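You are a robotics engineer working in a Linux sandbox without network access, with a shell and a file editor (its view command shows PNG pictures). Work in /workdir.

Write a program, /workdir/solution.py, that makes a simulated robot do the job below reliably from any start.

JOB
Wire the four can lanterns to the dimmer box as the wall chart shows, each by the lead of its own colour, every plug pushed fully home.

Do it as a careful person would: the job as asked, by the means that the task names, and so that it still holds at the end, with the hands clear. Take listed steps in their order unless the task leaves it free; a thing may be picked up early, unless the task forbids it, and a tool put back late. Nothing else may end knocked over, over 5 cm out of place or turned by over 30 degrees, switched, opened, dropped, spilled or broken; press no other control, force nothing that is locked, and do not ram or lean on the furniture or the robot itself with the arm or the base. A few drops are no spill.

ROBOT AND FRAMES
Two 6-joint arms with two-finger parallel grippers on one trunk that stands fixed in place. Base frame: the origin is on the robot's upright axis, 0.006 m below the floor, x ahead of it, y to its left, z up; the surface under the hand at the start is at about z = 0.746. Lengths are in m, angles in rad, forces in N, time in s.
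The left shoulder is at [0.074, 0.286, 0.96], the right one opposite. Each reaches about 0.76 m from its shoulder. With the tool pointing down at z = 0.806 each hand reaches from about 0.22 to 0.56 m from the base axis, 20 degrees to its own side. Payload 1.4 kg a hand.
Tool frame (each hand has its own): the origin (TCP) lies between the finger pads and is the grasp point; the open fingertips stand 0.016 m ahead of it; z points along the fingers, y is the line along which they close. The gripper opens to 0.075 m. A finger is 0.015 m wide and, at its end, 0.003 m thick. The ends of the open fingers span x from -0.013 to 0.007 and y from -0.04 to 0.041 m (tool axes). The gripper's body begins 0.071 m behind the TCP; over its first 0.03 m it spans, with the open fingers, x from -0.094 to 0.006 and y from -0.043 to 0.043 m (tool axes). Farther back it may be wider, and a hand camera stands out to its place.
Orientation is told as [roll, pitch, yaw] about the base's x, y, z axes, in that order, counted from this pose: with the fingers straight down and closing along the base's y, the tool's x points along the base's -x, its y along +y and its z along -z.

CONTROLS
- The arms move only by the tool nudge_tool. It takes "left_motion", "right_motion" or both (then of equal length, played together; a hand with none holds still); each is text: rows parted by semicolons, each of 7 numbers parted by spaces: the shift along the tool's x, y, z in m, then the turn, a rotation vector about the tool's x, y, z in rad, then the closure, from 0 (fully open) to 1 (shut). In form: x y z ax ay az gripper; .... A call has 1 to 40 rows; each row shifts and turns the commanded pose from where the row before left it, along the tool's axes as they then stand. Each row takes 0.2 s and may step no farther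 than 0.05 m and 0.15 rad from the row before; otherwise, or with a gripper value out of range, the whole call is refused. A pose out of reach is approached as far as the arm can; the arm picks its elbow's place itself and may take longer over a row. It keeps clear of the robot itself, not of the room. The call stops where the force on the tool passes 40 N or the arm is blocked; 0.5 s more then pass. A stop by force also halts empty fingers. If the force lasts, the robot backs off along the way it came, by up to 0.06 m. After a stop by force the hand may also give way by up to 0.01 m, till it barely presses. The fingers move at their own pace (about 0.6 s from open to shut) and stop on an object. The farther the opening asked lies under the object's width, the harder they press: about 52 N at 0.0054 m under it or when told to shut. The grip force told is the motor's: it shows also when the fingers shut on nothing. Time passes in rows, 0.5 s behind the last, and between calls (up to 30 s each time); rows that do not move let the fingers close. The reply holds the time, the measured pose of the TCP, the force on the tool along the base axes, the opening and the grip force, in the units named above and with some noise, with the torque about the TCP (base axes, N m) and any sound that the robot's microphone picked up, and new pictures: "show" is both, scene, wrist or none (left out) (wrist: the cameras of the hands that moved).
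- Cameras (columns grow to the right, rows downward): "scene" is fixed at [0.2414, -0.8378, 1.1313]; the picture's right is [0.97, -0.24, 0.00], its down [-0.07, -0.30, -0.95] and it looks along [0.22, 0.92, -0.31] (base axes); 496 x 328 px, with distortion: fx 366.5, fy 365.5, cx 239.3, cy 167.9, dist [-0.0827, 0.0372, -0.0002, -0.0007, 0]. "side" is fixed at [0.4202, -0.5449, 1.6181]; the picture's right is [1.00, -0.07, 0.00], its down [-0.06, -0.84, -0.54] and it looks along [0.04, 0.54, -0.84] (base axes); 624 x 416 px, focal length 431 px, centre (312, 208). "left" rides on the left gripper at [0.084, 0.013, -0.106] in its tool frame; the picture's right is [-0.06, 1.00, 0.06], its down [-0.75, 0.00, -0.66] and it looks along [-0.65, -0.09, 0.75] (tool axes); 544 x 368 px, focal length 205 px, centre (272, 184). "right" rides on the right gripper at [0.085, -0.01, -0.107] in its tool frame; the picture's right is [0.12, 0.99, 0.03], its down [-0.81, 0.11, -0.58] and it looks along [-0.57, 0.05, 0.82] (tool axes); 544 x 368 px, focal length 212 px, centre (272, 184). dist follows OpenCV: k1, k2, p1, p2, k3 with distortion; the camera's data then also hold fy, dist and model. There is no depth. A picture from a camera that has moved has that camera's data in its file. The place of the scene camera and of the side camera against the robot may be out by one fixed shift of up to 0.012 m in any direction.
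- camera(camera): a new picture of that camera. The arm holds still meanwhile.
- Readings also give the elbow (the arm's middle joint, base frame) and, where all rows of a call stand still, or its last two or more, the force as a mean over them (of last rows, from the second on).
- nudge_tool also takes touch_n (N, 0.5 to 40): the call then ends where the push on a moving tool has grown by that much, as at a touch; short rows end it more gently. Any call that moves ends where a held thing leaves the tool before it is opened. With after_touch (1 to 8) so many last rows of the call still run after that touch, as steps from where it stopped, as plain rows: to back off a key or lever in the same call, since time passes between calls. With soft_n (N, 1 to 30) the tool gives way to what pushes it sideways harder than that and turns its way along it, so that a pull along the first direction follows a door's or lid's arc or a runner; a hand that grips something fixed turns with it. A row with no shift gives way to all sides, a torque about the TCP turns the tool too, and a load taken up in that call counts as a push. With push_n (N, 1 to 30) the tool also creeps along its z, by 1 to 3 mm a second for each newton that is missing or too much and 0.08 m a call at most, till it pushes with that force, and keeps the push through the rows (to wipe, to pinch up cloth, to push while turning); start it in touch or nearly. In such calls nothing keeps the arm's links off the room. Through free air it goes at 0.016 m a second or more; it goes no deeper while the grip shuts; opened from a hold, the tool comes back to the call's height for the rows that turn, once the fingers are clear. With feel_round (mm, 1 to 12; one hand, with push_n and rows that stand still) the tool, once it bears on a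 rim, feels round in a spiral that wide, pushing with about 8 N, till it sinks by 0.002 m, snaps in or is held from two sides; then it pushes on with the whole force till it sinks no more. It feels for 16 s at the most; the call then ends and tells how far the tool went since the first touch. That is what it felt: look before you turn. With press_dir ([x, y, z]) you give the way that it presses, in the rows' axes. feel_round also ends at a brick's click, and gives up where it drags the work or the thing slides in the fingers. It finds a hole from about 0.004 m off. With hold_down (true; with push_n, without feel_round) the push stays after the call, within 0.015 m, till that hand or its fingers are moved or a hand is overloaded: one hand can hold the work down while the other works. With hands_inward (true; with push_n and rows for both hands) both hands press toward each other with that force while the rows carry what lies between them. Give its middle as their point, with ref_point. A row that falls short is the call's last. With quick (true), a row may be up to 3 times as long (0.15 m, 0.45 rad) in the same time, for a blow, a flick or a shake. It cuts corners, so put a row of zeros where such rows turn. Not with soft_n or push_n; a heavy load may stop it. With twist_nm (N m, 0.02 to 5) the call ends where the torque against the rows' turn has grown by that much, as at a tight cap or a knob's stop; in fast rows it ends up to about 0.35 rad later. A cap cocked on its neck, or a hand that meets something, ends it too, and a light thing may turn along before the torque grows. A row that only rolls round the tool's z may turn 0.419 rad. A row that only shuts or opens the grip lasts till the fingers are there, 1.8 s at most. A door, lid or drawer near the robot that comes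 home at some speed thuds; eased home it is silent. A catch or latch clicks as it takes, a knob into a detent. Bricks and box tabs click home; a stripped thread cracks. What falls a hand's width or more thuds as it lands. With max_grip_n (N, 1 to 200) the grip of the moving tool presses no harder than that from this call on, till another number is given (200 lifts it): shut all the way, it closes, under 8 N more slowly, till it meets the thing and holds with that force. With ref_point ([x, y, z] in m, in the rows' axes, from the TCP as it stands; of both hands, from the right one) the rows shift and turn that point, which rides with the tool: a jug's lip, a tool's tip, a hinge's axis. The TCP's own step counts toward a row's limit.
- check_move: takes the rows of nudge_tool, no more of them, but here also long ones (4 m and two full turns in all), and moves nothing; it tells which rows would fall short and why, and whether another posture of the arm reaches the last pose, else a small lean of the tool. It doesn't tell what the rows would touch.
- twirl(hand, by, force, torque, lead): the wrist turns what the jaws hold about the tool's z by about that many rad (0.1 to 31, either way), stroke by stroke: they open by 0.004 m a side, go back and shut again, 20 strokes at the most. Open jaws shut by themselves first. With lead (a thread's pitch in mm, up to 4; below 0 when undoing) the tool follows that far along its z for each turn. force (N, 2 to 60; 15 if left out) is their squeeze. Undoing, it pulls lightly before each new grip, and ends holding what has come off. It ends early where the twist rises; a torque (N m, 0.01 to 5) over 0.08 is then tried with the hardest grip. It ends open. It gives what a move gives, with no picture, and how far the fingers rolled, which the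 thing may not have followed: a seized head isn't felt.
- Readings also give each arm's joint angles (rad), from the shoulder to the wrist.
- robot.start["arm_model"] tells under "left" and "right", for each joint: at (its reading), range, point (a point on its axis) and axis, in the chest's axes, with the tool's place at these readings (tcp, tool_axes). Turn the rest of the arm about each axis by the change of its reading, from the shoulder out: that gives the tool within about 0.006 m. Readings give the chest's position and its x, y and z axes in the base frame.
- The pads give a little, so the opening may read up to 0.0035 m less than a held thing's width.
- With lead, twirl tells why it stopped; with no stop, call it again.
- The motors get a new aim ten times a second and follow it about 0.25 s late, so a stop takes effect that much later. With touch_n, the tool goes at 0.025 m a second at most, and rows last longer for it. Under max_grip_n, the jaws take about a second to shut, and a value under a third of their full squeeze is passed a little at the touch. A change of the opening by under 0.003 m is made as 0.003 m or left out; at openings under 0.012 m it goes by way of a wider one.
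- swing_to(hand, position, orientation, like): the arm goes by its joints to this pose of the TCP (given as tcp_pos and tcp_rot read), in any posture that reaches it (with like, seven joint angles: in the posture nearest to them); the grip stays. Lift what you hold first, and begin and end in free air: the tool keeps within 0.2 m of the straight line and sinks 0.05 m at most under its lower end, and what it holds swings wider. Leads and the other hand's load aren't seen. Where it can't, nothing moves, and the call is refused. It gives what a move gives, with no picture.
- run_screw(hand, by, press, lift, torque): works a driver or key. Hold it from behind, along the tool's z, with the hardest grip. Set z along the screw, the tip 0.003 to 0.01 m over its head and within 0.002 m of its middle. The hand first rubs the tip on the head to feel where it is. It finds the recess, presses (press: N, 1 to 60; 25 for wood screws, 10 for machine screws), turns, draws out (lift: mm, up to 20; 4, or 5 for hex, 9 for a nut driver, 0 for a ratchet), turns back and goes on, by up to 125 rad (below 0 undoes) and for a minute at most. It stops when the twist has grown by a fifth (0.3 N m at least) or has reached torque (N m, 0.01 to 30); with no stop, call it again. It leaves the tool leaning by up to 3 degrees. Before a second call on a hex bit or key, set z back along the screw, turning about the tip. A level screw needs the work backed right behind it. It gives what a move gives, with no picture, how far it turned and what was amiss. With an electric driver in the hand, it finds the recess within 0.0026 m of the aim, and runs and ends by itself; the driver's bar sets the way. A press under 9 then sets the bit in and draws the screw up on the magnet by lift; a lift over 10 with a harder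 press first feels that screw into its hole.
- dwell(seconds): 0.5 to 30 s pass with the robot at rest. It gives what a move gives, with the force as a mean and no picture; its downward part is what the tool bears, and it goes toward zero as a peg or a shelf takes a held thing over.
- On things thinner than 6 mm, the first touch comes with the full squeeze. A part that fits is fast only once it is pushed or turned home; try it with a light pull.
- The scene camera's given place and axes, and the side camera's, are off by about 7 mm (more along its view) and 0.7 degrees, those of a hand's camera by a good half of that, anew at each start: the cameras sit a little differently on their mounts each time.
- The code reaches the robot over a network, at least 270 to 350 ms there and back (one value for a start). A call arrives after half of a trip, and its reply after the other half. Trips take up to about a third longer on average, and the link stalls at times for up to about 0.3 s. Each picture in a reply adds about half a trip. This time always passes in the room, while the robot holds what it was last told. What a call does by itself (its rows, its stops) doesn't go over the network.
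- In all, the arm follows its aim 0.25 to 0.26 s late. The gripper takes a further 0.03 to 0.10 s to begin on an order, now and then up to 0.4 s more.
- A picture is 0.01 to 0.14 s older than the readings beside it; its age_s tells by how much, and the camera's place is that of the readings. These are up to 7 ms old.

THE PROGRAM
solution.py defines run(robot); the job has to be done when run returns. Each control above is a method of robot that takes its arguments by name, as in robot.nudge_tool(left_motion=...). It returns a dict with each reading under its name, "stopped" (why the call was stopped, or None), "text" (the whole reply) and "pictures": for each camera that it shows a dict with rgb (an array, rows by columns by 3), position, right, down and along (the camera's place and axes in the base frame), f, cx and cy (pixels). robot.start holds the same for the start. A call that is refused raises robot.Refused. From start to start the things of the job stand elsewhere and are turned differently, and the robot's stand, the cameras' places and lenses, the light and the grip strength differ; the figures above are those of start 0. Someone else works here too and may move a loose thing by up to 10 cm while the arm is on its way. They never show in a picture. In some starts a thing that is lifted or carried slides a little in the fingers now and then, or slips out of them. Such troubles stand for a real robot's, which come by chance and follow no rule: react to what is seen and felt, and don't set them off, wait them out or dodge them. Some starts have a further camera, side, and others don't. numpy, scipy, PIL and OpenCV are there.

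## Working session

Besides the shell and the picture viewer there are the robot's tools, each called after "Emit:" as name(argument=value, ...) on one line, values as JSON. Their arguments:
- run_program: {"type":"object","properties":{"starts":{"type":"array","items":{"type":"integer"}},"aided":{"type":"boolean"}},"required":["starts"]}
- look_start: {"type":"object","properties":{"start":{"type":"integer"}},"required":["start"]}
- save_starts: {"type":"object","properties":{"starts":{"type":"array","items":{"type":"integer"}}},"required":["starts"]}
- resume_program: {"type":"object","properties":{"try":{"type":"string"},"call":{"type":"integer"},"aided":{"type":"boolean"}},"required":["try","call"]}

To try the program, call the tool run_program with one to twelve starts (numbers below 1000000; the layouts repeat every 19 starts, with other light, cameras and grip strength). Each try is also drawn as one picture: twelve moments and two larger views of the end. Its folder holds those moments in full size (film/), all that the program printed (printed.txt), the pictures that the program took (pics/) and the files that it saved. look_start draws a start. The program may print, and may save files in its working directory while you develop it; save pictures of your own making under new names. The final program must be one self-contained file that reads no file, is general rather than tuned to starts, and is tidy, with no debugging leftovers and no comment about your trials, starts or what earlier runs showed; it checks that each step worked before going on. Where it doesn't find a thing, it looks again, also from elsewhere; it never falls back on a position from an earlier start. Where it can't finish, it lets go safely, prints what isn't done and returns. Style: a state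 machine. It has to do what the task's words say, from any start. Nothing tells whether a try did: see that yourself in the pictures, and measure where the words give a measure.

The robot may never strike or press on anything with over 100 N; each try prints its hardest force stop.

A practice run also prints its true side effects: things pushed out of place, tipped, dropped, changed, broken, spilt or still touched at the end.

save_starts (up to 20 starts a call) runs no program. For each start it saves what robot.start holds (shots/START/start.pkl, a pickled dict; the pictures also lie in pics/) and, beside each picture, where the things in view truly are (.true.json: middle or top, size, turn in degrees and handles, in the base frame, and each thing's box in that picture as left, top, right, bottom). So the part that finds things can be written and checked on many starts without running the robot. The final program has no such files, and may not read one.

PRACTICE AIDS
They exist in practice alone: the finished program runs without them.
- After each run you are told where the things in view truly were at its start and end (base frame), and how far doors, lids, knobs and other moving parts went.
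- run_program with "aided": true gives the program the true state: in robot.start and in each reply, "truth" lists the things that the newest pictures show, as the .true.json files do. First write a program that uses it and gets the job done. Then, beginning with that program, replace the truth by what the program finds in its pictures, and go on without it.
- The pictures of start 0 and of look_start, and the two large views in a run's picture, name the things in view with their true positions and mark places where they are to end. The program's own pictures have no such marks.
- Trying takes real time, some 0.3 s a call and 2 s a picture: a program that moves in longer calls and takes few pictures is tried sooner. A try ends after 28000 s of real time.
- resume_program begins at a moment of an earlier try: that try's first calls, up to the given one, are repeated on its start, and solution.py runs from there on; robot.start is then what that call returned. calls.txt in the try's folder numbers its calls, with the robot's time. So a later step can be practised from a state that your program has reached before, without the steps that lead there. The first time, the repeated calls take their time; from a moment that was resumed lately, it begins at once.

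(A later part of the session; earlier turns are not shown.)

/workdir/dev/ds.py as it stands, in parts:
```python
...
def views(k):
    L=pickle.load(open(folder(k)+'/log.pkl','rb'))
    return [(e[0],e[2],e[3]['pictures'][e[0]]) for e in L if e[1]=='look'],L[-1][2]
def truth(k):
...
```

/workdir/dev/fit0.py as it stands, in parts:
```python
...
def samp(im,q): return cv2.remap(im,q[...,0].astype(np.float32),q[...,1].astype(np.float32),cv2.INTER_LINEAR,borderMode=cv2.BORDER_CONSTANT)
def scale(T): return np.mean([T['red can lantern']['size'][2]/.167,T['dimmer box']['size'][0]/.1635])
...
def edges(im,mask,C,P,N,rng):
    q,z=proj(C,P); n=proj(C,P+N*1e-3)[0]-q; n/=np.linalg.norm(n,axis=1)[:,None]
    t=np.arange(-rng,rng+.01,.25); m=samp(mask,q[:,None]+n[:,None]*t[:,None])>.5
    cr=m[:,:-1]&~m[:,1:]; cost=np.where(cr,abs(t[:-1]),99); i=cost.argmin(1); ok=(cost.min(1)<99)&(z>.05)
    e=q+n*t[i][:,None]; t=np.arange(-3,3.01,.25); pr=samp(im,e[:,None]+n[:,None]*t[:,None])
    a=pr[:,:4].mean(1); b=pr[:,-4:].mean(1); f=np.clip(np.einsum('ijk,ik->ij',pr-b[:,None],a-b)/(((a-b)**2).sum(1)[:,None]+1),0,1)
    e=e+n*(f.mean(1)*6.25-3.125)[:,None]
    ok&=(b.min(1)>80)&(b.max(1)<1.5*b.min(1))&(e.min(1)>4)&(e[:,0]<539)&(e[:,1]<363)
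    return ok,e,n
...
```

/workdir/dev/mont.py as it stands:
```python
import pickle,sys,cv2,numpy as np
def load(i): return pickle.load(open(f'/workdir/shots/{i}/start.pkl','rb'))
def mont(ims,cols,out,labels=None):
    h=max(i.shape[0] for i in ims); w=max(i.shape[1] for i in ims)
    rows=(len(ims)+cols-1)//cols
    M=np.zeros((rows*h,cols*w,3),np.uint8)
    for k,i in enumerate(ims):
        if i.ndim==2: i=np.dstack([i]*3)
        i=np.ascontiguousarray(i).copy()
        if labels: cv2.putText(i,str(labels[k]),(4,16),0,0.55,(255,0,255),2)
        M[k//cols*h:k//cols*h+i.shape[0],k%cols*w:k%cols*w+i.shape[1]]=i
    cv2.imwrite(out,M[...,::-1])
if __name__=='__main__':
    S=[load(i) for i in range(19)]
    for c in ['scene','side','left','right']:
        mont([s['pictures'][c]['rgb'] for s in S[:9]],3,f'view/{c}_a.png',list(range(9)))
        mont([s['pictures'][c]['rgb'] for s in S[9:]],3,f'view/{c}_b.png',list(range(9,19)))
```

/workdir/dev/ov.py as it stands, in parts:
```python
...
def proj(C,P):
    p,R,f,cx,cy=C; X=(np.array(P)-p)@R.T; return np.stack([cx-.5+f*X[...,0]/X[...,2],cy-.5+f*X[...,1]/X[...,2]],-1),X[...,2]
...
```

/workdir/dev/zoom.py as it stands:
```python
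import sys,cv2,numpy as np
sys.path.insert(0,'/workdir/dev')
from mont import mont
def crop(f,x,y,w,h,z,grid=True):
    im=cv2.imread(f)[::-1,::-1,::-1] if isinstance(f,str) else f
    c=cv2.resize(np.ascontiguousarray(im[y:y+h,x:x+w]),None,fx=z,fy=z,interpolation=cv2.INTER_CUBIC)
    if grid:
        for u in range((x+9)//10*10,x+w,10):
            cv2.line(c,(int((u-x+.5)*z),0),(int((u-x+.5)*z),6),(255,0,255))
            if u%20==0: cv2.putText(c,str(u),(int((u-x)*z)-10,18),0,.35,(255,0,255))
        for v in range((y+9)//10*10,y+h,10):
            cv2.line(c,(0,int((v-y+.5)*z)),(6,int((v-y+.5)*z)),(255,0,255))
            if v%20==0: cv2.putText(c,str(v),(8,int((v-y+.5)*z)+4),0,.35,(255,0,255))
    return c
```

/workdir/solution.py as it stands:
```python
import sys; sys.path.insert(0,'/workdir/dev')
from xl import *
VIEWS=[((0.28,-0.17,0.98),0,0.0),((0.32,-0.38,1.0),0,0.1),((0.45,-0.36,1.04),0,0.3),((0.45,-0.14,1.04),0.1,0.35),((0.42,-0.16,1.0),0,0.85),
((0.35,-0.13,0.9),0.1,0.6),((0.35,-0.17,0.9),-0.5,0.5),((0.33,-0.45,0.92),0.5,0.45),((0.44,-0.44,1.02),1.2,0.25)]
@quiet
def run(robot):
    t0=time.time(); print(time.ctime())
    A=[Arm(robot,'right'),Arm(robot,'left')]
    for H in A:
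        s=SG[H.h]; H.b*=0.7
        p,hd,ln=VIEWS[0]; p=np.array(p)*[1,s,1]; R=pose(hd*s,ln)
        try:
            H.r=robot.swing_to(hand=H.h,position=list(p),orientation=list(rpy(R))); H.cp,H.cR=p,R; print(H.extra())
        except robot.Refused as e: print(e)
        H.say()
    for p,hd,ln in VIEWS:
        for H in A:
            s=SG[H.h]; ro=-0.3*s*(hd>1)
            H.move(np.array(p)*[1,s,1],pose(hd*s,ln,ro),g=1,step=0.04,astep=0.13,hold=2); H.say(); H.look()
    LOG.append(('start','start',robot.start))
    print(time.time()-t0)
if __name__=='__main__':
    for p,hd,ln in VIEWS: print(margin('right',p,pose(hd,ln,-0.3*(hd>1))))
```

View /workdir/view/m.png

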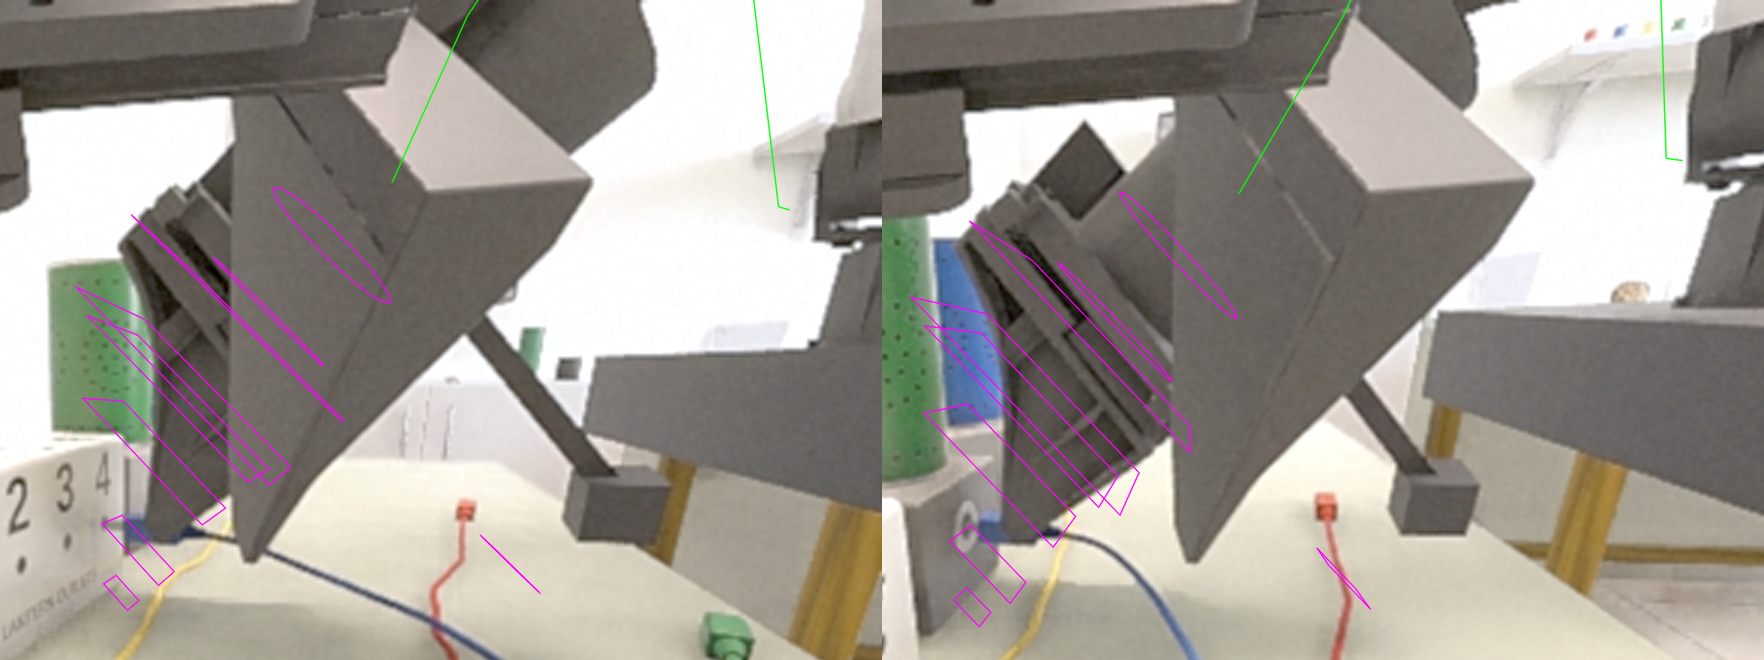

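```bash
cd /workdir/dev && sed -i 's/^mont(.*/mont([show("017_start11",2,"right",(-15,19),(250,0,544,220),3),show("020_start11",0,"right",(-27,17),(280,0,544,290),2),show("016_start11",1,"right",(-16,19),(280,0,544,220),3)],3,"..\/view\/m.png")/' t_hand.py && python3 t_hand.py
```

```text
(no output)
```

View /workdir/view/m.png

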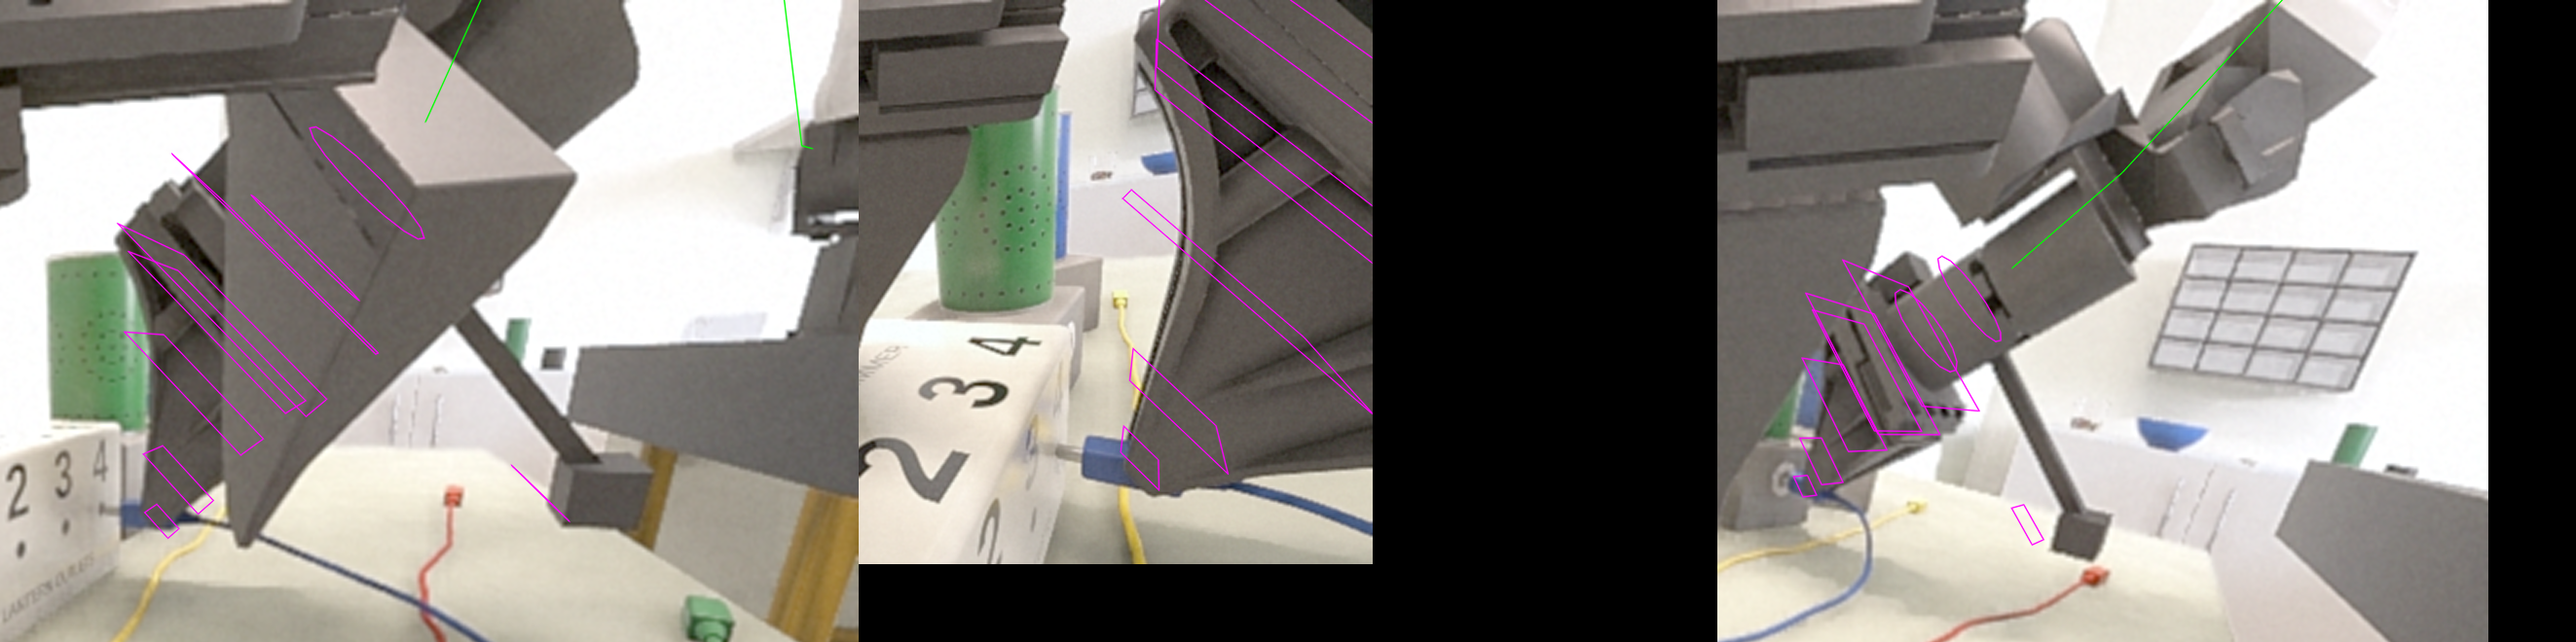

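```bash
cd /workdir/dev
cat > t_tex.py <<'EOF'
from fit0 import *
Fz=pickle.load(open('fit0.pkl','rb')); Z=np.array([0,0,1.]); S=5
acc={}
def add(name,c,C,o,a,b,w,h,s):
    n=np.cross(a,b); d=C[0]-o; dist=np.linalg.norm(d)
    if d@n/dist<.6: return
    U,V=np.meshgrid(np.arange(-w*S,w*S+1)/S/1000,-np.arange(-h*S,h*S+1)/S/1000)
    q,z=proj(C,o+(U[...,None]*a+V[...,None]*b)*s)
    if z.min()<.05 or q.min()<0 or q[...,0].max()>543 or q[...,1].max()>367: return
    p=samp(c['rgb'].astype(np.float32),q)
    if (p.max(2)<70).mean()>.05: return
    wt=(C[2]/z.mean()/600)**6; A=acc.setdefault(name,[0,0]); A[0]=A[0]+p*wt; A[1]+=wt
for k in range(19):
    V,_=ds.views(k); T=ds.truth(k); s=scale(T)
    for i,(h,r,c) in enumerate(V):
        if (k,i) not in Fz or Fz[k,i]['med']>.3 or Fz[k,i]['n'][1]<30: continue
        C=Fz[k,i]['C']
        for n,t in T.items():
            if ('box' in n or 'lantern' in n) and not t['tilt']:
                a=np.radians(t['yaw']); u=np.array([np.cos(a),np.sin(a),0]); v=np.array([u[1],-u[0],0]); o=np.array(t['centre'])
                if 'box' in n: add('top',c,C,o+Z*.0385*s,u,-v,90,55,s); add('front',c,C,o+v*.048*s,u,Z,90,55,s)
                else: add('lan',c,C,o+v*.041*s+Z*(.0385-.0835)*s,u,Z,55,55,s)
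ims=[]
for n in('top','front','lan'):
    im=np.uint8(acc[n][0]/acc[n][1]); cv2.imwrite(f'tex_{n}.png',im[...,::-1]); H,W=im.shape[:2]
    for x in range(-80,81,10): cv2.line(im,(W//2+x*S,0),(W//2+x*S,12 if x else 30),(255,0,255)); cv2.line(im,(0,H//2+x*S),(12 if x else 30,H//2+x*S),(255,0,255))
    ims.append(im)
    g=acc[n][0].mean(2)/acc[n][1]; m=g<(np.percentile(g,70)+g.min())/2 if n!='lan' else g>(g[275-70:275+70,275-70:275+70].max()+np.median(g[200:350,150:400]))/2
    lab,c=ndi.label(m)
    for j,sl in enumerate(ndi.find_objects(lab)):
        if (lab[sl]==j+1).sum()>300: print(n,'x',(sl[1].start-.5-W//2)/S,(sl[1].stop-.5-W//2)/S,'y',-(sl[0].stop-.5-H//2)/S,-(sl[0].start-.5-H//2)/S)
cv2.imwrite('../view/m.png',np.hstack(ims)[...,::-1])
EOF
python3 t_tex.py
```

```text
top x -90.1 -82.7 y -55.1 16.9
top x 83.3 90.1 y -55.1 -8.9
top x -61.9 -46.3 y -40.9 -16.9
top x -26.1 -10.1 y -40.9 -17.1
top x 10.5 26.5 y -40.9 -17.1
top x 45.9 64.1 y -40.9 -17.1
top x 50.5 56.7 y -55.1 -51.3
front x -61.1 -48.1 y 13.1 32.7
front x -25.5 -11.9 y 13.1 32.7
front x 46.7 62.1 y 13.1 32.7
front x 11.3 24.7 y 13.3 32.5
front x -57.9 -51.9 y -3.1 2.7
front x 51.7 57.9 y -3.3 2.7
front x -21.3 -15.3 y -3.1 2.5
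front x 15.3 21.1 y -3.3 2.5
front x -77.1 75.5 y -39.5 -33.7
lan x -11.7 11.7 y -11.7 12.3
lan x -9.9 55.1 y -55.1 -23.7
lan x -55.1 -43.5 y -55.1 -45.1
```

View /workdir/view/m.png

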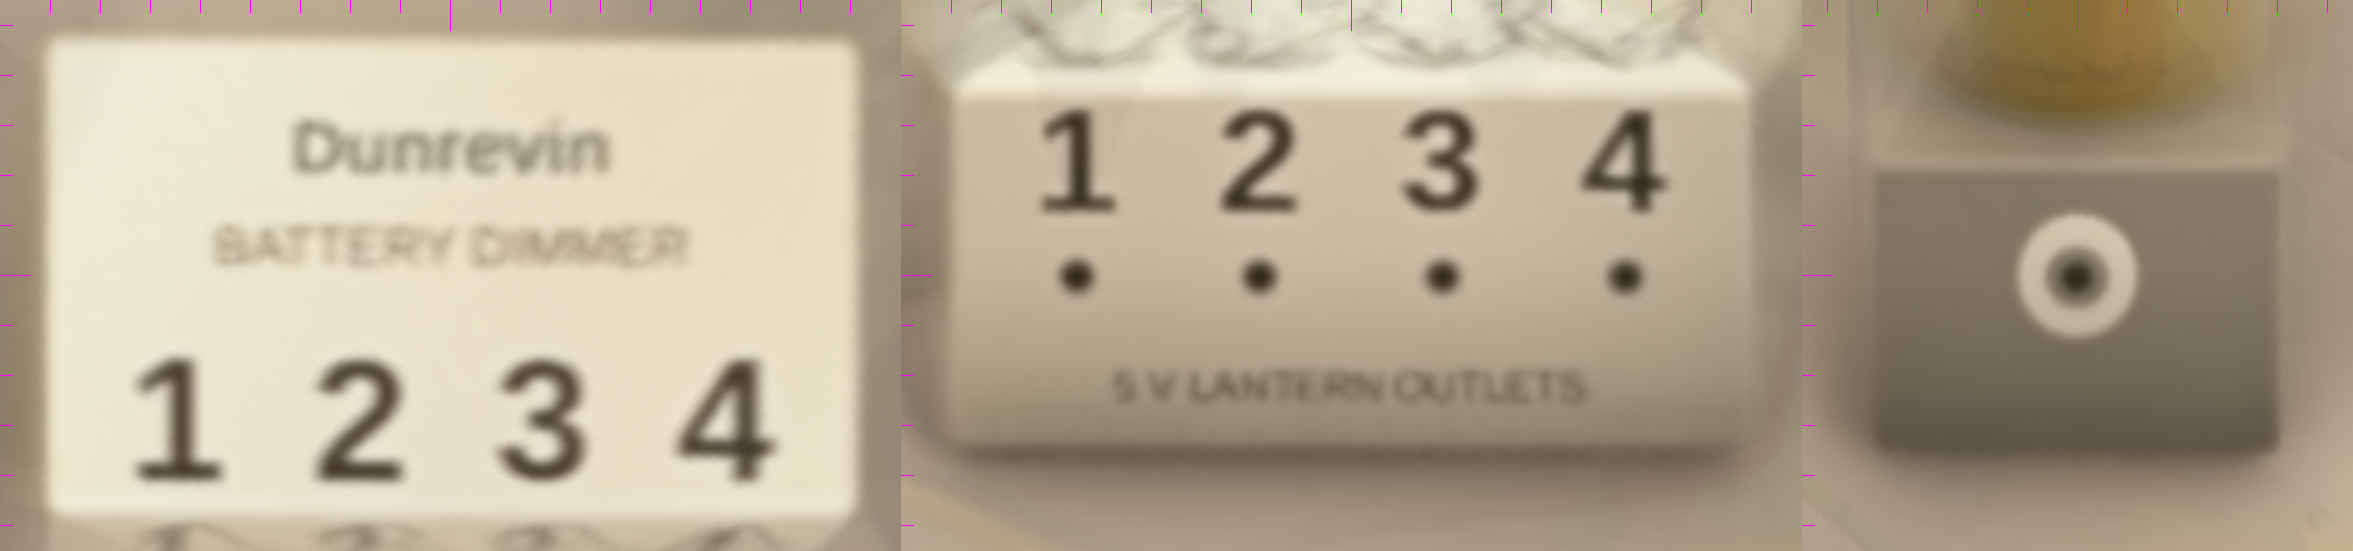

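```bash
mkdir -p /workdir/src && cd /workdir
cat > src/p0_head.py <<'EOF'
"""Wires the four can lanterns to the dimmer box as the wall chart shows.

The hand cameras survey the table, which also calibrates the arms, and read the chart. A state machine
then takes one plug after the other by its sides, lines it up with its socket by sight and works it in
with a twisting push until it snaps home. A lantern is set aside only where the hand needs the room.

Poses are 4 x 4 matrices in the base frame. Lengths are in m, angles in rad, forces in N.
"""
import heapq
import itertools
from dataclasses import dataclass

import cv2
import numpy as np
from scipy import ndimage
from scipy.spatial.transform import Rotation

COLOURS = ("red", "yellow", "green", "blue")
HANDS = ("left", "right")
X, Y, Z = np.eye(3)
EOF
cat > src/p1_geometry.py <<'EOF'
# ---------------------------------------------------------------- poses and kinematics

SIDE = {"left": 1, "right": -1}
JOINT_LOW = np.array([-2.583, -1.536, 0.035, -1.536, 0.035, -2.059])
JOINT_HIGH = np.array([3.019, 2.059, 3.054, 1.536, 3.107, 2.059])
FLANGE = np.array([[0, 0, 1, 0.1663], [0, 1, 0, 0], [-1, 0, 0, -0.044], [0, 0, 0, 1]])
FINGERS_DOWN = np.diag([-1.0, 1, -1, 1])


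def length(vectors):
    return np.linalg.norm(vectors, axis=-1)


def unit(vectors):
    return vectors / (length(vectors)[..., None] + 1e-12)


def wrap(angle):
    return (angle + np.pi) % (2 * np.pi) - np.pi


def shift(by):
    pose = np.tile(np.eye(4), np.shape(by)[:-1] + (1, 1))
    pose[..., :3, 3] = by
    return pose


def turn(axis, angle):
    i, j = {"x": (1, 2), "y": (2, 0), "z": (0, 1)}[axis]
    pose = np.tile(np.eye(4), np.shape(angle) + (1, 1))
    pose[..., i, i] = pose[..., j, j] = np.cos(angle)
    pose[..., j, i] = np.sin(angle)
    pose[..., i, j] = -pose[..., j, i]
    return pose


def spin(vector, about=(0, 0, 0)):
    """A turn by a rotation vector round a point."""
    pose = np.eye(4)
    pose[:3, :3] = Rotation.from_rotvec(vector).as_matrix()
    return shift(about) @ pose @ shift(np.negative(about))


def rotation_of(pose):
    return Rotation.from_matrix(pose[..., :3, :3]).as_rotvec()


def place_of(pose):
    return pose[..., :3, 3]


def heading_of(pose):
    return np.arctan2(pose[..., 1, 0], pose[..., 0, 0])


def level(place, heading):
    return shift(place) @ turn("z", heading)


def apply(pose, points):
    """Points given in a pose's axes, told in the axes that the pose is given in."""
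    turned = np.asarray(points) @ np.swapaxes(pose[..., :3, :3], -1, -2)
    return turned + (place_of(pose)[..., None, :] if np.ndim(points) > 1 else place_of(pose))


def tool_pose(place, heading, lean, roll=0.0):
    """The tool with its fingers leaning forward from straight down, rolled about its heading."""
    return level(place, heading) @ turn("x", roll) @ turn("y", -lean) @ FINGERS_DOWN


def chain(hand, q):
    """The tool's pose, and a point on each joint's axis with the direction of that axis."""
    s = -SIDE[hand]
    joints = (((0.06, -0.3 * s, 0.96), "z", s, 0), ((0.02, 0, 0), "y", 1, 0),
              ((0, 0, 0.264), "y", 1, np.pi / 2), ((0.245, 0, 0.06), "y", 1, 0),
              ((0.074, 0, 0), "z", -s, np.pi / 2), ((0, 0, 0), "x", s, 0))
    pose, points, axes = np.eye(4), [], []
    for i, (link, axis, sign, zero) in enumerate(joints):
        pose = pose @ shift(link) @ turn(axis, sign * (q[..., i] - zero))
        points.append(place_of(pose))
        axes.append(sign * pose[..., :3, "xyz".index(axis)])
    return pose @ FLANGE, np.stack(points, -2), np.stack(axes, -2)


def forward(hand, q):
    return chain(hand, q)[0]


def inverse(hand, pose):
    """The joint angles for a tool pose; NaN where it is too far."""
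    s = -SIDE[hand]
    wrist = pose @ np.linalg.inv(FLANGE)
    x, y, z = np.moveaxis(place_of(wrist) - (0.06, -0.3 * s, 0.96), -1, 0)
    swing = np.arctan2(y, x)
    m = turn("z", -swing) @ wrist
    yaw = np.arcsin(np.clip(m[..., 1, 0], -1, 1))
    pitch = np.arctan2(-m[..., 2, 0], m[..., 0, 0])
    roll = np.arctan2(-m[..., 1, 2], m[..., 1, 1])
    out, up = np.hypot(x, y) - 0.02 - 0.074 * np.cos(pitch), z + 0.074 * np.sin(pitch)
    upper, fore = 0.264, np.hypot(0.245, 0.06)
    cosine = (out ** 2 + up ** 2 - upper ** 2 - fore ** 2) / (2 * upper * fore)
    bend = np.arccos(np.where(abs(cosine) < 1, cosine, np.nan))
    shoulder = np.arctan2(out, up) - np.arctan2(fore * np.sin(bend), upper + fore * cosine)
    elbow = bend + np.arctan2(0.06, 0.245)
    return np.stack([s * swing, shoulder, elbow, pitch - shoulder - elbow + np.pi / 2,
                     np.pi / 2 - s * yaw, s * roll], -1)


def slack_of(q):
    """How far the joints are from their ends and the elbow from being stretched straight."""
    ends = np.minimum(q - JOINT_LOW, JOINT_HIGH - q).min(-1)
    return np.nan_to_num(np.minimum(ends, q[..., 2] - 0.45), nan=-1.0)


def hand_points(opening, camera):
    """Points on the fingers, the gripper's body, the camera and its stalk, in the tool's axes."""
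    depth = np.array([0.016, 0.006, -0.005, -0.017, -0.029, -0.04, -0.053, -0.066])
    knots = [-0.066, -0.04, -0.005, 0.016]
    front = np.interp(depth, knots, [-0.088, -0.058, -0.03, -0.011])
    half = opening / 2 + np.interp(depth, knots, [0.027, 0.02, 0.008, 0.003])
    slices = [*zip(depth, front, half), (-0.073, -0.094, 0.043), (-0.1, -0.094, 0.043)]
    points = [(x, side * y, z) for z, edge, y in slices for side in (-1, 1)
              for x in np.linspace(edge, 0.005, 2 + int(-edge / 0.022))]
    points += [(x, y, z) for x in (-0.094, 0.005) for y in (-0.02, 0, 0.02) for z in (-0.073, -0.1)]
    points += [(-0.044 + r * np.cos(a), r * np.sin(a), z) for a in np.arange(8) * np.pi / 4
               for r, z in ((0.032, -0.125), (0.042, -0.155), (0.042, -0.19))]
    corners = apply(camera, list(itertools.product((-0.014, 0.014), (-0.014, 0.014), (-0.032, -0.004))))
    return np.vstack([points, corners, np.linspace(corners.mean(0), (-0.02, 0, -0.135), 7)])
EOF
cat > src/p2_vision.py <<'EOF'
# ---------------------------------------------------------------- pictures

# Each colour's direction in the plane of log chroma (degrees), its spread and its least strength.
HUES = {"red": (35, 22, 0.38), "yellow": (84, 17, 0.42), "green": (150, 32, 0.2), "blue": (-113, 30, 0.27)}

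# The strokes of the digits in hundredths of their height, from their middle.
STROKES = {
    1: [[(-25, 26), (5, 43), (5, -43)], [(-26, -43), (33, -43)]],
    2: [[(-26, 24), (-19, 38), (1, 43), (20, 38), (26, 21), (18, 4), (-16, -22), (-26, -43), (29, -43)]],
    3: [[(-25, 26), (-18, 39), (1, 43), (18, 38), (25, 23), (18, 8), (-5, 1), (20, -4), (28, -22),
         (20, -39), (1, -44), (-19, -39), (-27, -26)]],
    4: [[(16, -44), (16, 43), (10, 43), (-32, -21), (34, -21)]],
}


def digit_print(number, across, up):
    """The brightness, 0 to 1, of a printed digit of height 1 at the given places."""
    spots = np.stack([across, up], -1)
    gap = np.full(across.shape, 9.0)
    for stroke in STROKES[number]:
        for a, b in itertools.pairwise(np.array(stroke) / 100):
            part = np.clip((spots - a) @ (b - a) / ((b - a) @ (b - a)), 0, 1)
            gap = np.minimum(gap, length((spots - a - part[..., None] * (b - a)) * (0.85, 1.1)))
    return np.clip((gap - 0.065) / 0.04, 0, 1)


def disc(radius, across, up):
    return np.clip((radius - np.hypot(across, up)) / 0.0006 + 0.5, 0, 1)


def sample(image, pixels):
    """The image between its pixels; zero outside it."""
    grid = np.nan_to_num(pixels, nan=-9).astype(np.float32).reshape(-1, *pixels.shape[-2:])
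    values = cv2.remap(image.astype(np.float32, copy=False), grid, None, cv2.INTER_LINEAR)
    return values.reshape(pixels.shape[:-1] + image.shape[2:])


def widen(mask, by):
    shape = cv2.getStructuringElement(cv2.MORPH_ELLIPSE, (2 * by + 1, 2 * by + 1))
    return cv2.dilate(mask.astype(np.uint8), shape) > 0


@dataclass
class Mark:
    """A print on a flat face of a thing: its middle, its axes, half its size and its brightness."""
    middle: np.ndarray
    across: np.ndarray
    up: np.ndarray
    half: float
    shade: object


class View:
    """A hand camera's picture, with the joint readings at which it was taken."""

    def __init__(self, picture, hand, joints, opening):
        self.hand, self.joints, self.opening = hand, joints, opening
        self.focal = picture["f"]
        self.centre = np.array([picture["cx"], picture["cy"]]) - 0.5
        self.pose = shift(picture["position"])
        self.pose[:3, :3] = np.transpose([picture["right"], picture["down"], picture["along"]])
        self.tool = forward(hand, joints)
        self.mount = np.linalg.inv(self.tool) @ self.pose
        self.play = np.zeros(6)

        image = cv2.GaussianBlur(picture["rgb"].astype(np.float32), (0, 0), 0.6)
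        some = image.reshape(-1, 3)[::7]
        plain = some[(some.min(1) > np.maximum(90, 0.55 * some.max(1))) & (some.max(1) < 250)]
        self.image = image / np.median(unit(plain) * 3 ** 0.5, 0) if len(plain) > 200 else image
        self.grey = self.image.mean(2)
        r, g, b = np.moveaxis(np.log(self.image + 12), 2, 0)
        chroma = (r - g) / 2 ** 0.5 + 1j * (r + g - 2 * b) / 6 ** 0.5
        hue, strength = np.angle(chroma, deg=True), abs(chroma)
        self.masks = {colour: (abs(hue - middle) < spread) & (strength > least)
                      for colour, (middle, spread, least) in HUES.items()}
        self.coloured = np.any(list(self.masks.values()), 0)

    @property
    def eye(self):
        return place_of(self.pose)

    def depth(self, points):
        return (points - self.eye) @ self.pose[:3, 2]

    def project(self, points):
        seen = (points - self.eye) @ self.pose[:3, :3]
        depth = np.where(seen[..., 2:] > 0.01, seen[..., 2:], np.nan)
        return self.centre + self.focal * seen[..., :2] / depth

    def rays(self, pixels):
        flat = (np.asarray(pixels) - self.centre) / self.focal
        return flat @ self.pose[:3, :2].T + self.pose[:3, 2]

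    def meet(self, pixels, height):
        """Where the pixels' rays come down to a height."""
        rays = self.rays(pixels)
        return self.eye + rays * (height - self.eye[2]) / np.minimum(rays[..., 2:], -1e-3)

    def inside(self, pixels, border=4):
        return ((pixels > border) & (pixels < np.subtract(self.grey.shape[::-1], border + 1))).all(-1)

    def cover(self, hulls):
        """The pixels that the given convex bodies cover."""
        mask = np.zeros(self.grey.shape, np.uint8)
        for points in hulls:
            pixels = self.project(points)
            pixels = pixels[np.isfinite(pixels[:, 0])]
            if len(pixels) > 2:
                cv2.fillConvexPoly(mask, cv2.convexHull(np.round(pixels).astype(np.int32)), 1)
        return mask > 0

    def own_hand(self):
        """The pixels that the camera's own gripper covers."""
        points = hand_points(self.opening, self.mount)
        points = points[points[:, 0] < 0.01]
        finger = points[(points[:, 2] > -0.07) & (points[:, 1] > 0)]
        finger = np.vstack([finger, finger * (1, 0, 1) + Y * self.opening / 2])
        body = points[points[:, 2] < -0.06] * (1, 1.1, 1)
        return self.cover(apply(self.tool, hull) for hull in (finger, finger * (1, -1, 1), body))

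    def blobs(self, mask, height, radius):
        """Place, pixel and area of the mask's parts that, if at this height, are thicker than the radius."""
        mask = cv2.morphologyEx(mask.astype(np.uint8), cv2.MORPH_CLOSE, np.ones((3, 3), np.uint8))
        mask = ndimage.binary_fill_holes(mask) & widen(mask, 2)
        pixels = np.moveaxis(np.indices(mask.shape)[::-1], 0, -1)
        size = np.clip(self.depth(self.meet(pixels, height)), 0.05, 1) / self.focal
        core = (ndimage.distance_transform_edt(mask) - 0.4) * size > radius
        if not core.any():
            return []
        labels, count = ndimage.label(mask & ((ndimage.distance_transform_edt(~core) - 1) * size < radius * 1.3))
        found = []
        for label in range(1, count + 1):
            part = pixels[labels == label]
            place = self.meet(part.mean(0), height)
            if self.inside(part, 0).all():
                found.append((place, part.mean(0), len(part) * (self.depth(place) / self.focal) ** 2
                              * self.depth(place) / length(place - self.eye)))
        return found

    def find_edges(self, mask, points, outward, reach):
        """Where the mask ends near each point: which were found, the pixels, the normals, what lies outside."""
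        start = self.project(points)
        normal = unit(outward @ self.pose[:3, :2])
        steps = np.arange(-reach, reach + 0.1, 0.25)
        within = sample(mask, start[:, None] + normal[:, None] * steps[:, None]) > 0.5
        away = np.where(within[:, :-1] & ~within[:, 1:], abs(steps[:-1]), np.inf)
        pixels = start + normal * steps[away.argmin(1), None]
        profile = sample(self.image, pixels[:, None] + normal[:, None] * np.linspace(-2.5, 2.5, 21)[:, None])
        inner, outer = profile[:, :3].mean(1), profile[:, -3:].mean(1)
        share = np.einsum("ijk,ik->ij", profile - outer[:, None], inner - outer)
        share = np.clip(share / (length(inner - outer)[:, None] ** 2 + 1), 0, 1)
        pixels += normal * (share.mean(1, keepdims=True) - 0.5) * 5.25
        return np.isfinite(away.min(1)) & self.inside(pixels), pixels, normal, outer

    def find_mark(self, mark, frame, reach, hidden):
        """The pixel of a mark's middle, looked for this far round where it should be, and how like it is."""
        middle = apply(frame, mark.middle)
        across, up = frame[:3, :3] @ mark.across, frame[:3, :3] @ mark.up
        if unit(self.eye - middle) @ np.cross(across, up) < 0.3 or not self.inside(self.project(middle), 8):
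            return None, 0.0
        cell = 0.0005
        half, extra = int(mark.half / cell), int(reach / cell) + 1
        u, v = np.meshgrid(*[np.arange(-half - extra, half + extra + 1) * cell] * 2)
        pixels = self.project(middle + u[..., None] * across + v[..., None] * up)
        inner = np.s_[extra:-extra, extra:-extra]
        blur = [0.8 / np.nanmean(length(np.diff(pixels, axis=axis))) for axis in (0, 1)]
        shade = ndimage.gaussian_filter(mark.shade(u[inner], v[inner]), blur).astype(np.float32)
        valid = (sample(~hidden, pixels) > 0.99).astype(np.float32)
        patch, flat = sample(self.grey, pixels) / 255 * valid, np.ones_like(shade)
        n, a, b, aa, bb, ab = (cv2.matchTemplate(image, kernel, cv2.TM_CCORR) for image, kernel in (
            (valid, flat), (patch, flat), (valid, shade), (patch ** 2, flat), (valid, shade ** 2), (patch, shade)))
        spread = (n * bb - b * b).clip(0)
        likeness = (n * ab - a * b) / np.sqrt((n * aa - a * a + (0.012 * n) ** 2).clip(0) * spread + 1)
        likeness *= spread > 0.3 * shade.var() * shade.size ** 2
        row, column = np.unravel_index(likeness.argmax(), likeness.shape)
        if min(row, column) == 0 or max(row, column) == 2 * extra:
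            return None, 0.0
        fine = [(a - c) / (2 * (a - 2 * b + c) - 1e-9)
                for a, b, c in (likeness[row, column - 1:column + 2], likeness[row - 1:row + 2, column])]
        offset = (np.add((column, row), fine) - extra) * cell
        return self.project(middle + offset[0] * across + offset[1] * up), float(likeness[row, column])
EOF
cat > dev/build.py <<'EOF'
"""concatenate src/p*.py -> dev/sol.py (importable); with an argument also -> solution.py (+ that dev tail file)"""
import glob,sys
s='\n\n'.join(open(f).read() for f in sorted(glob.glob('/workdir/src/p*.py')))
open('/workdir/dev/sol.py','w').write(s)
if len(sys.argv)>1:
    open('/workdir/solution.py','w').write(s+''.join('\n\n'+open('/workdir/dev/'+a).read() for a in sys.argv[1:] if a!='final'))
print(s.count('\n'),'lines')
EOF
python3 dev/build.py; cd dev; cat > t_tip.py <<'EOF'
from sol import *
import pickle,glob
from mont import mont
ims=[]
def read(r,h):
    T=shift(r[h+'_tcp_pos']); T[:3,:3]=Rotation.from_euler('xyz',r[h+'_tcp_rot']).as_matrix(); return T@FINGERS_DOWN
for i in range(6):
    r=pickle.load(open(f'../shots/{i}/start.pkl','rb')); h=HANDS[i%2]
    v=View(r['pictures'][h],h,inverse(h,read(r,h)),r[h+'_width']); im=r['pictures'][h]['rgb'].copy(); m=v.own_hand(); im[m&~ndimage.binary_erosion(m)]=(255,0,255); ims.append(im[::-1,::-1].copy())
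mont(ims,3,'../view/m.png')
EOF
python3 t_tip.py
```

```text
333 lines
```

View /workdir/view/m.png

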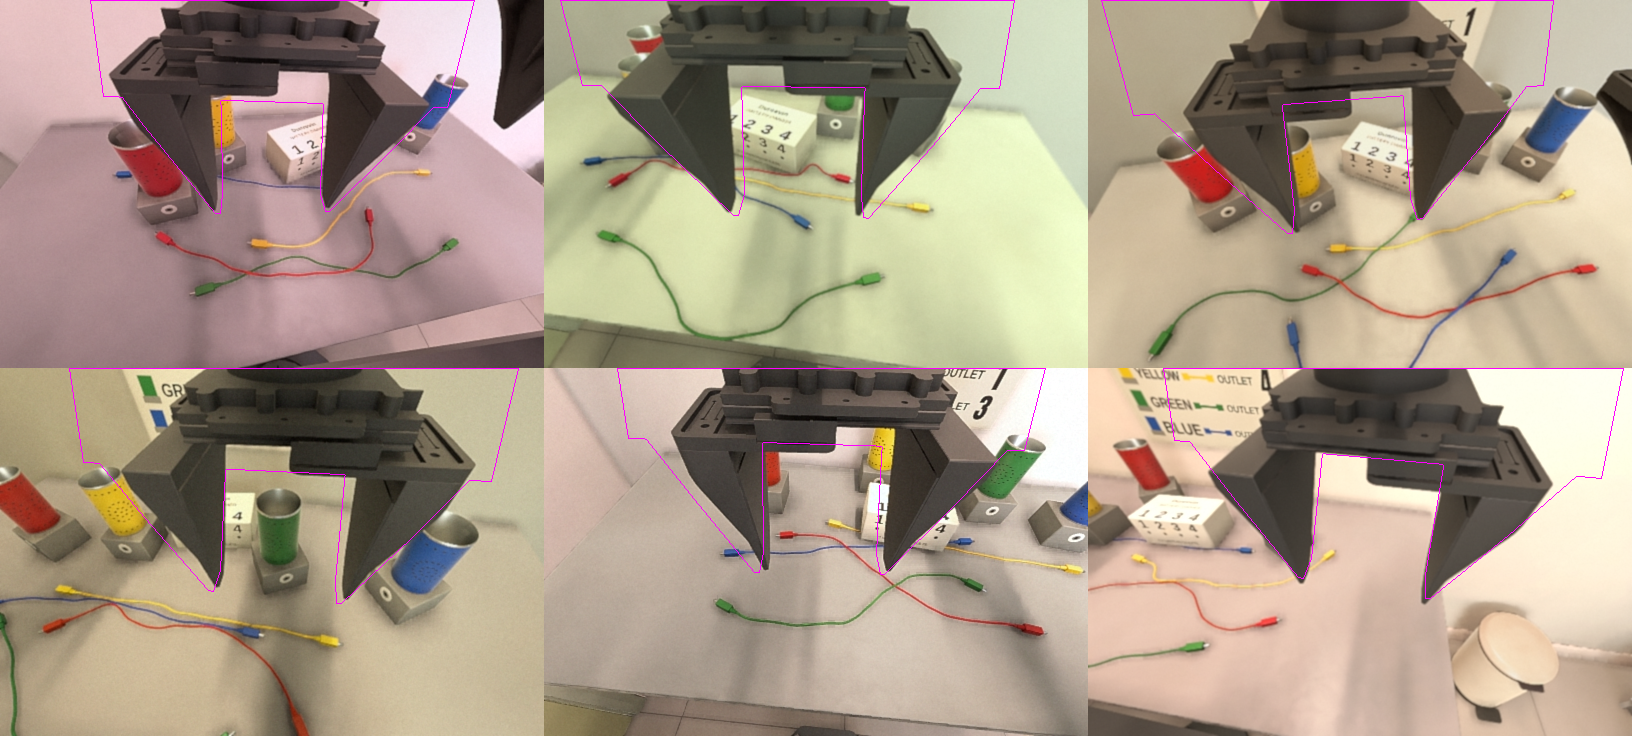

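```bash
cd /workdir && cat >> src/p2_vision.py <<'EOF'


def true_mount(views):
    """The camera's pose on its hand, set right by where it sees the tips of the open fingers."""
    view = views[0]
    grey = np.max([np.where(other.coloured, 255, other.grey) for other in views], 0)
    tips = np.array([(0.0035, side * (view.opening / 2 + 0.0015), 0.0125) for side in (-1, 1)])
    window = np.moveaxis(np.mgrid[-24:24:0.25, -24:24:0.25], 0, -1)
    seen = []
    for tip in tips:
        guess, root = view.project(apply(view.tool, [tip, tip * (1, 1.1, -1)]))
        patch, onward = sample(grey, guess + window), window @ unit(guess - root)
        labels, _ = ndimage.label(patch < (np.percentile(patch, 3) + np.median(patch)) / 2)
        finger = labels == np.bincount(labels[labels > 0], minlength=1).argmax()
        seen.append(guess + window[finger & (onward > onward[finger].max() - 0.02 * view.focal)].mean(0))
    rays = unit(view.rays(seen) @ view.tool[:3, :3])
    across = np.eye(3) - rays[:, :, None] * rays[:, None]
    error = np.linalg.solve(across.sum(0), np.einsum("ijk,ik->j", across, tips)) - place_of(view.mount)
    return shift(error if length(error) < 0.015 else 0 * error) @ view.mount
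EOF
python3 dev/build.py; cd dev; cat > t_tip.py <<'EOF'
from sol import *
import pickle,glob
np.set_printoptions(precision=1,suppress=True,linewidth=200)
def read(r,h):
    T=shift(r[h+'_tcp_pos']); T[:3,:3]=Rotation.from_euler('xyz',r[h+'_tcp_rot']).as_matrix(); return T@FINGERS_DOWN
E=[];M=[]
for i in range(57):
  r=pickle.load(open(f'../shots/{i}/start.pkl','rb'))
  for h in HANDS:
    v=View(r['pictures'][h],h,inverse(h,read(r,h)),r[h+'_width']); E.append(place_of(true_mount([v]))-place_of(v.mount)); M.append(np.r_[place_of(v.mount),v.mount[:3,2]])
E=np.array(E)*1000; ok=length(E)>0; print(ok.mean(),np.median(E[ok],0),E[ok].mean(0),E[ok].std(0)); print(np.sort(length(E)))
print(np.min(M,0)*1000,np.max(M,0)*1000)
EOF
python3 t_tip.py
```

```text
352 lines
0.868421052631579 [-1.   0.3 -1.9] [-1.   0.4 -1.7] [4.2 2.7 4.9]
[ 0.   0.   0.   0.   0.   0.   0.   0.   0.   0.   0.   0.   0.   0.   0.   1.6  2.   2.1  2.3  2.6  2.6  2.7  2.8  2.9  2.9  3.   3.   3.1  3.2  3.4  3.5  3.5  3.7  3.9  3.9  4.   4.   4.   4.
  4.1  4.1  4.3  4.4  4.6  4.6  4.6  4.7  4.9  5.   5.2  5.3  5.3  5.5  5.5  5.6  5.8  5.9  5.9  6.   6.   6.2  6.2  6.2  6.3  6.5  6.6  6.6  6.7  6.7  6.8  6.9  7.2  7.2  7.2  7.2  7.4  7.5  7.6
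  7.7  7.7  8.   8.1  8.1  8.2  8.4  8.4  8.4  8.5  8.6  8.6  8.6  8.8  8.9  8.9  8.9  8.9  9.2  9.3  9.4  9.6 10.5 10.6 10.8 10.8 11.  11.2 11.3 11.5 11.6 11.8 12.1 13.1 13.2 13.7]
[  75.6  -15.2 -110.  -680.2 -124.   733. ] [  89.1   14.6 -103.  -529.4  131.3  841.5]
```

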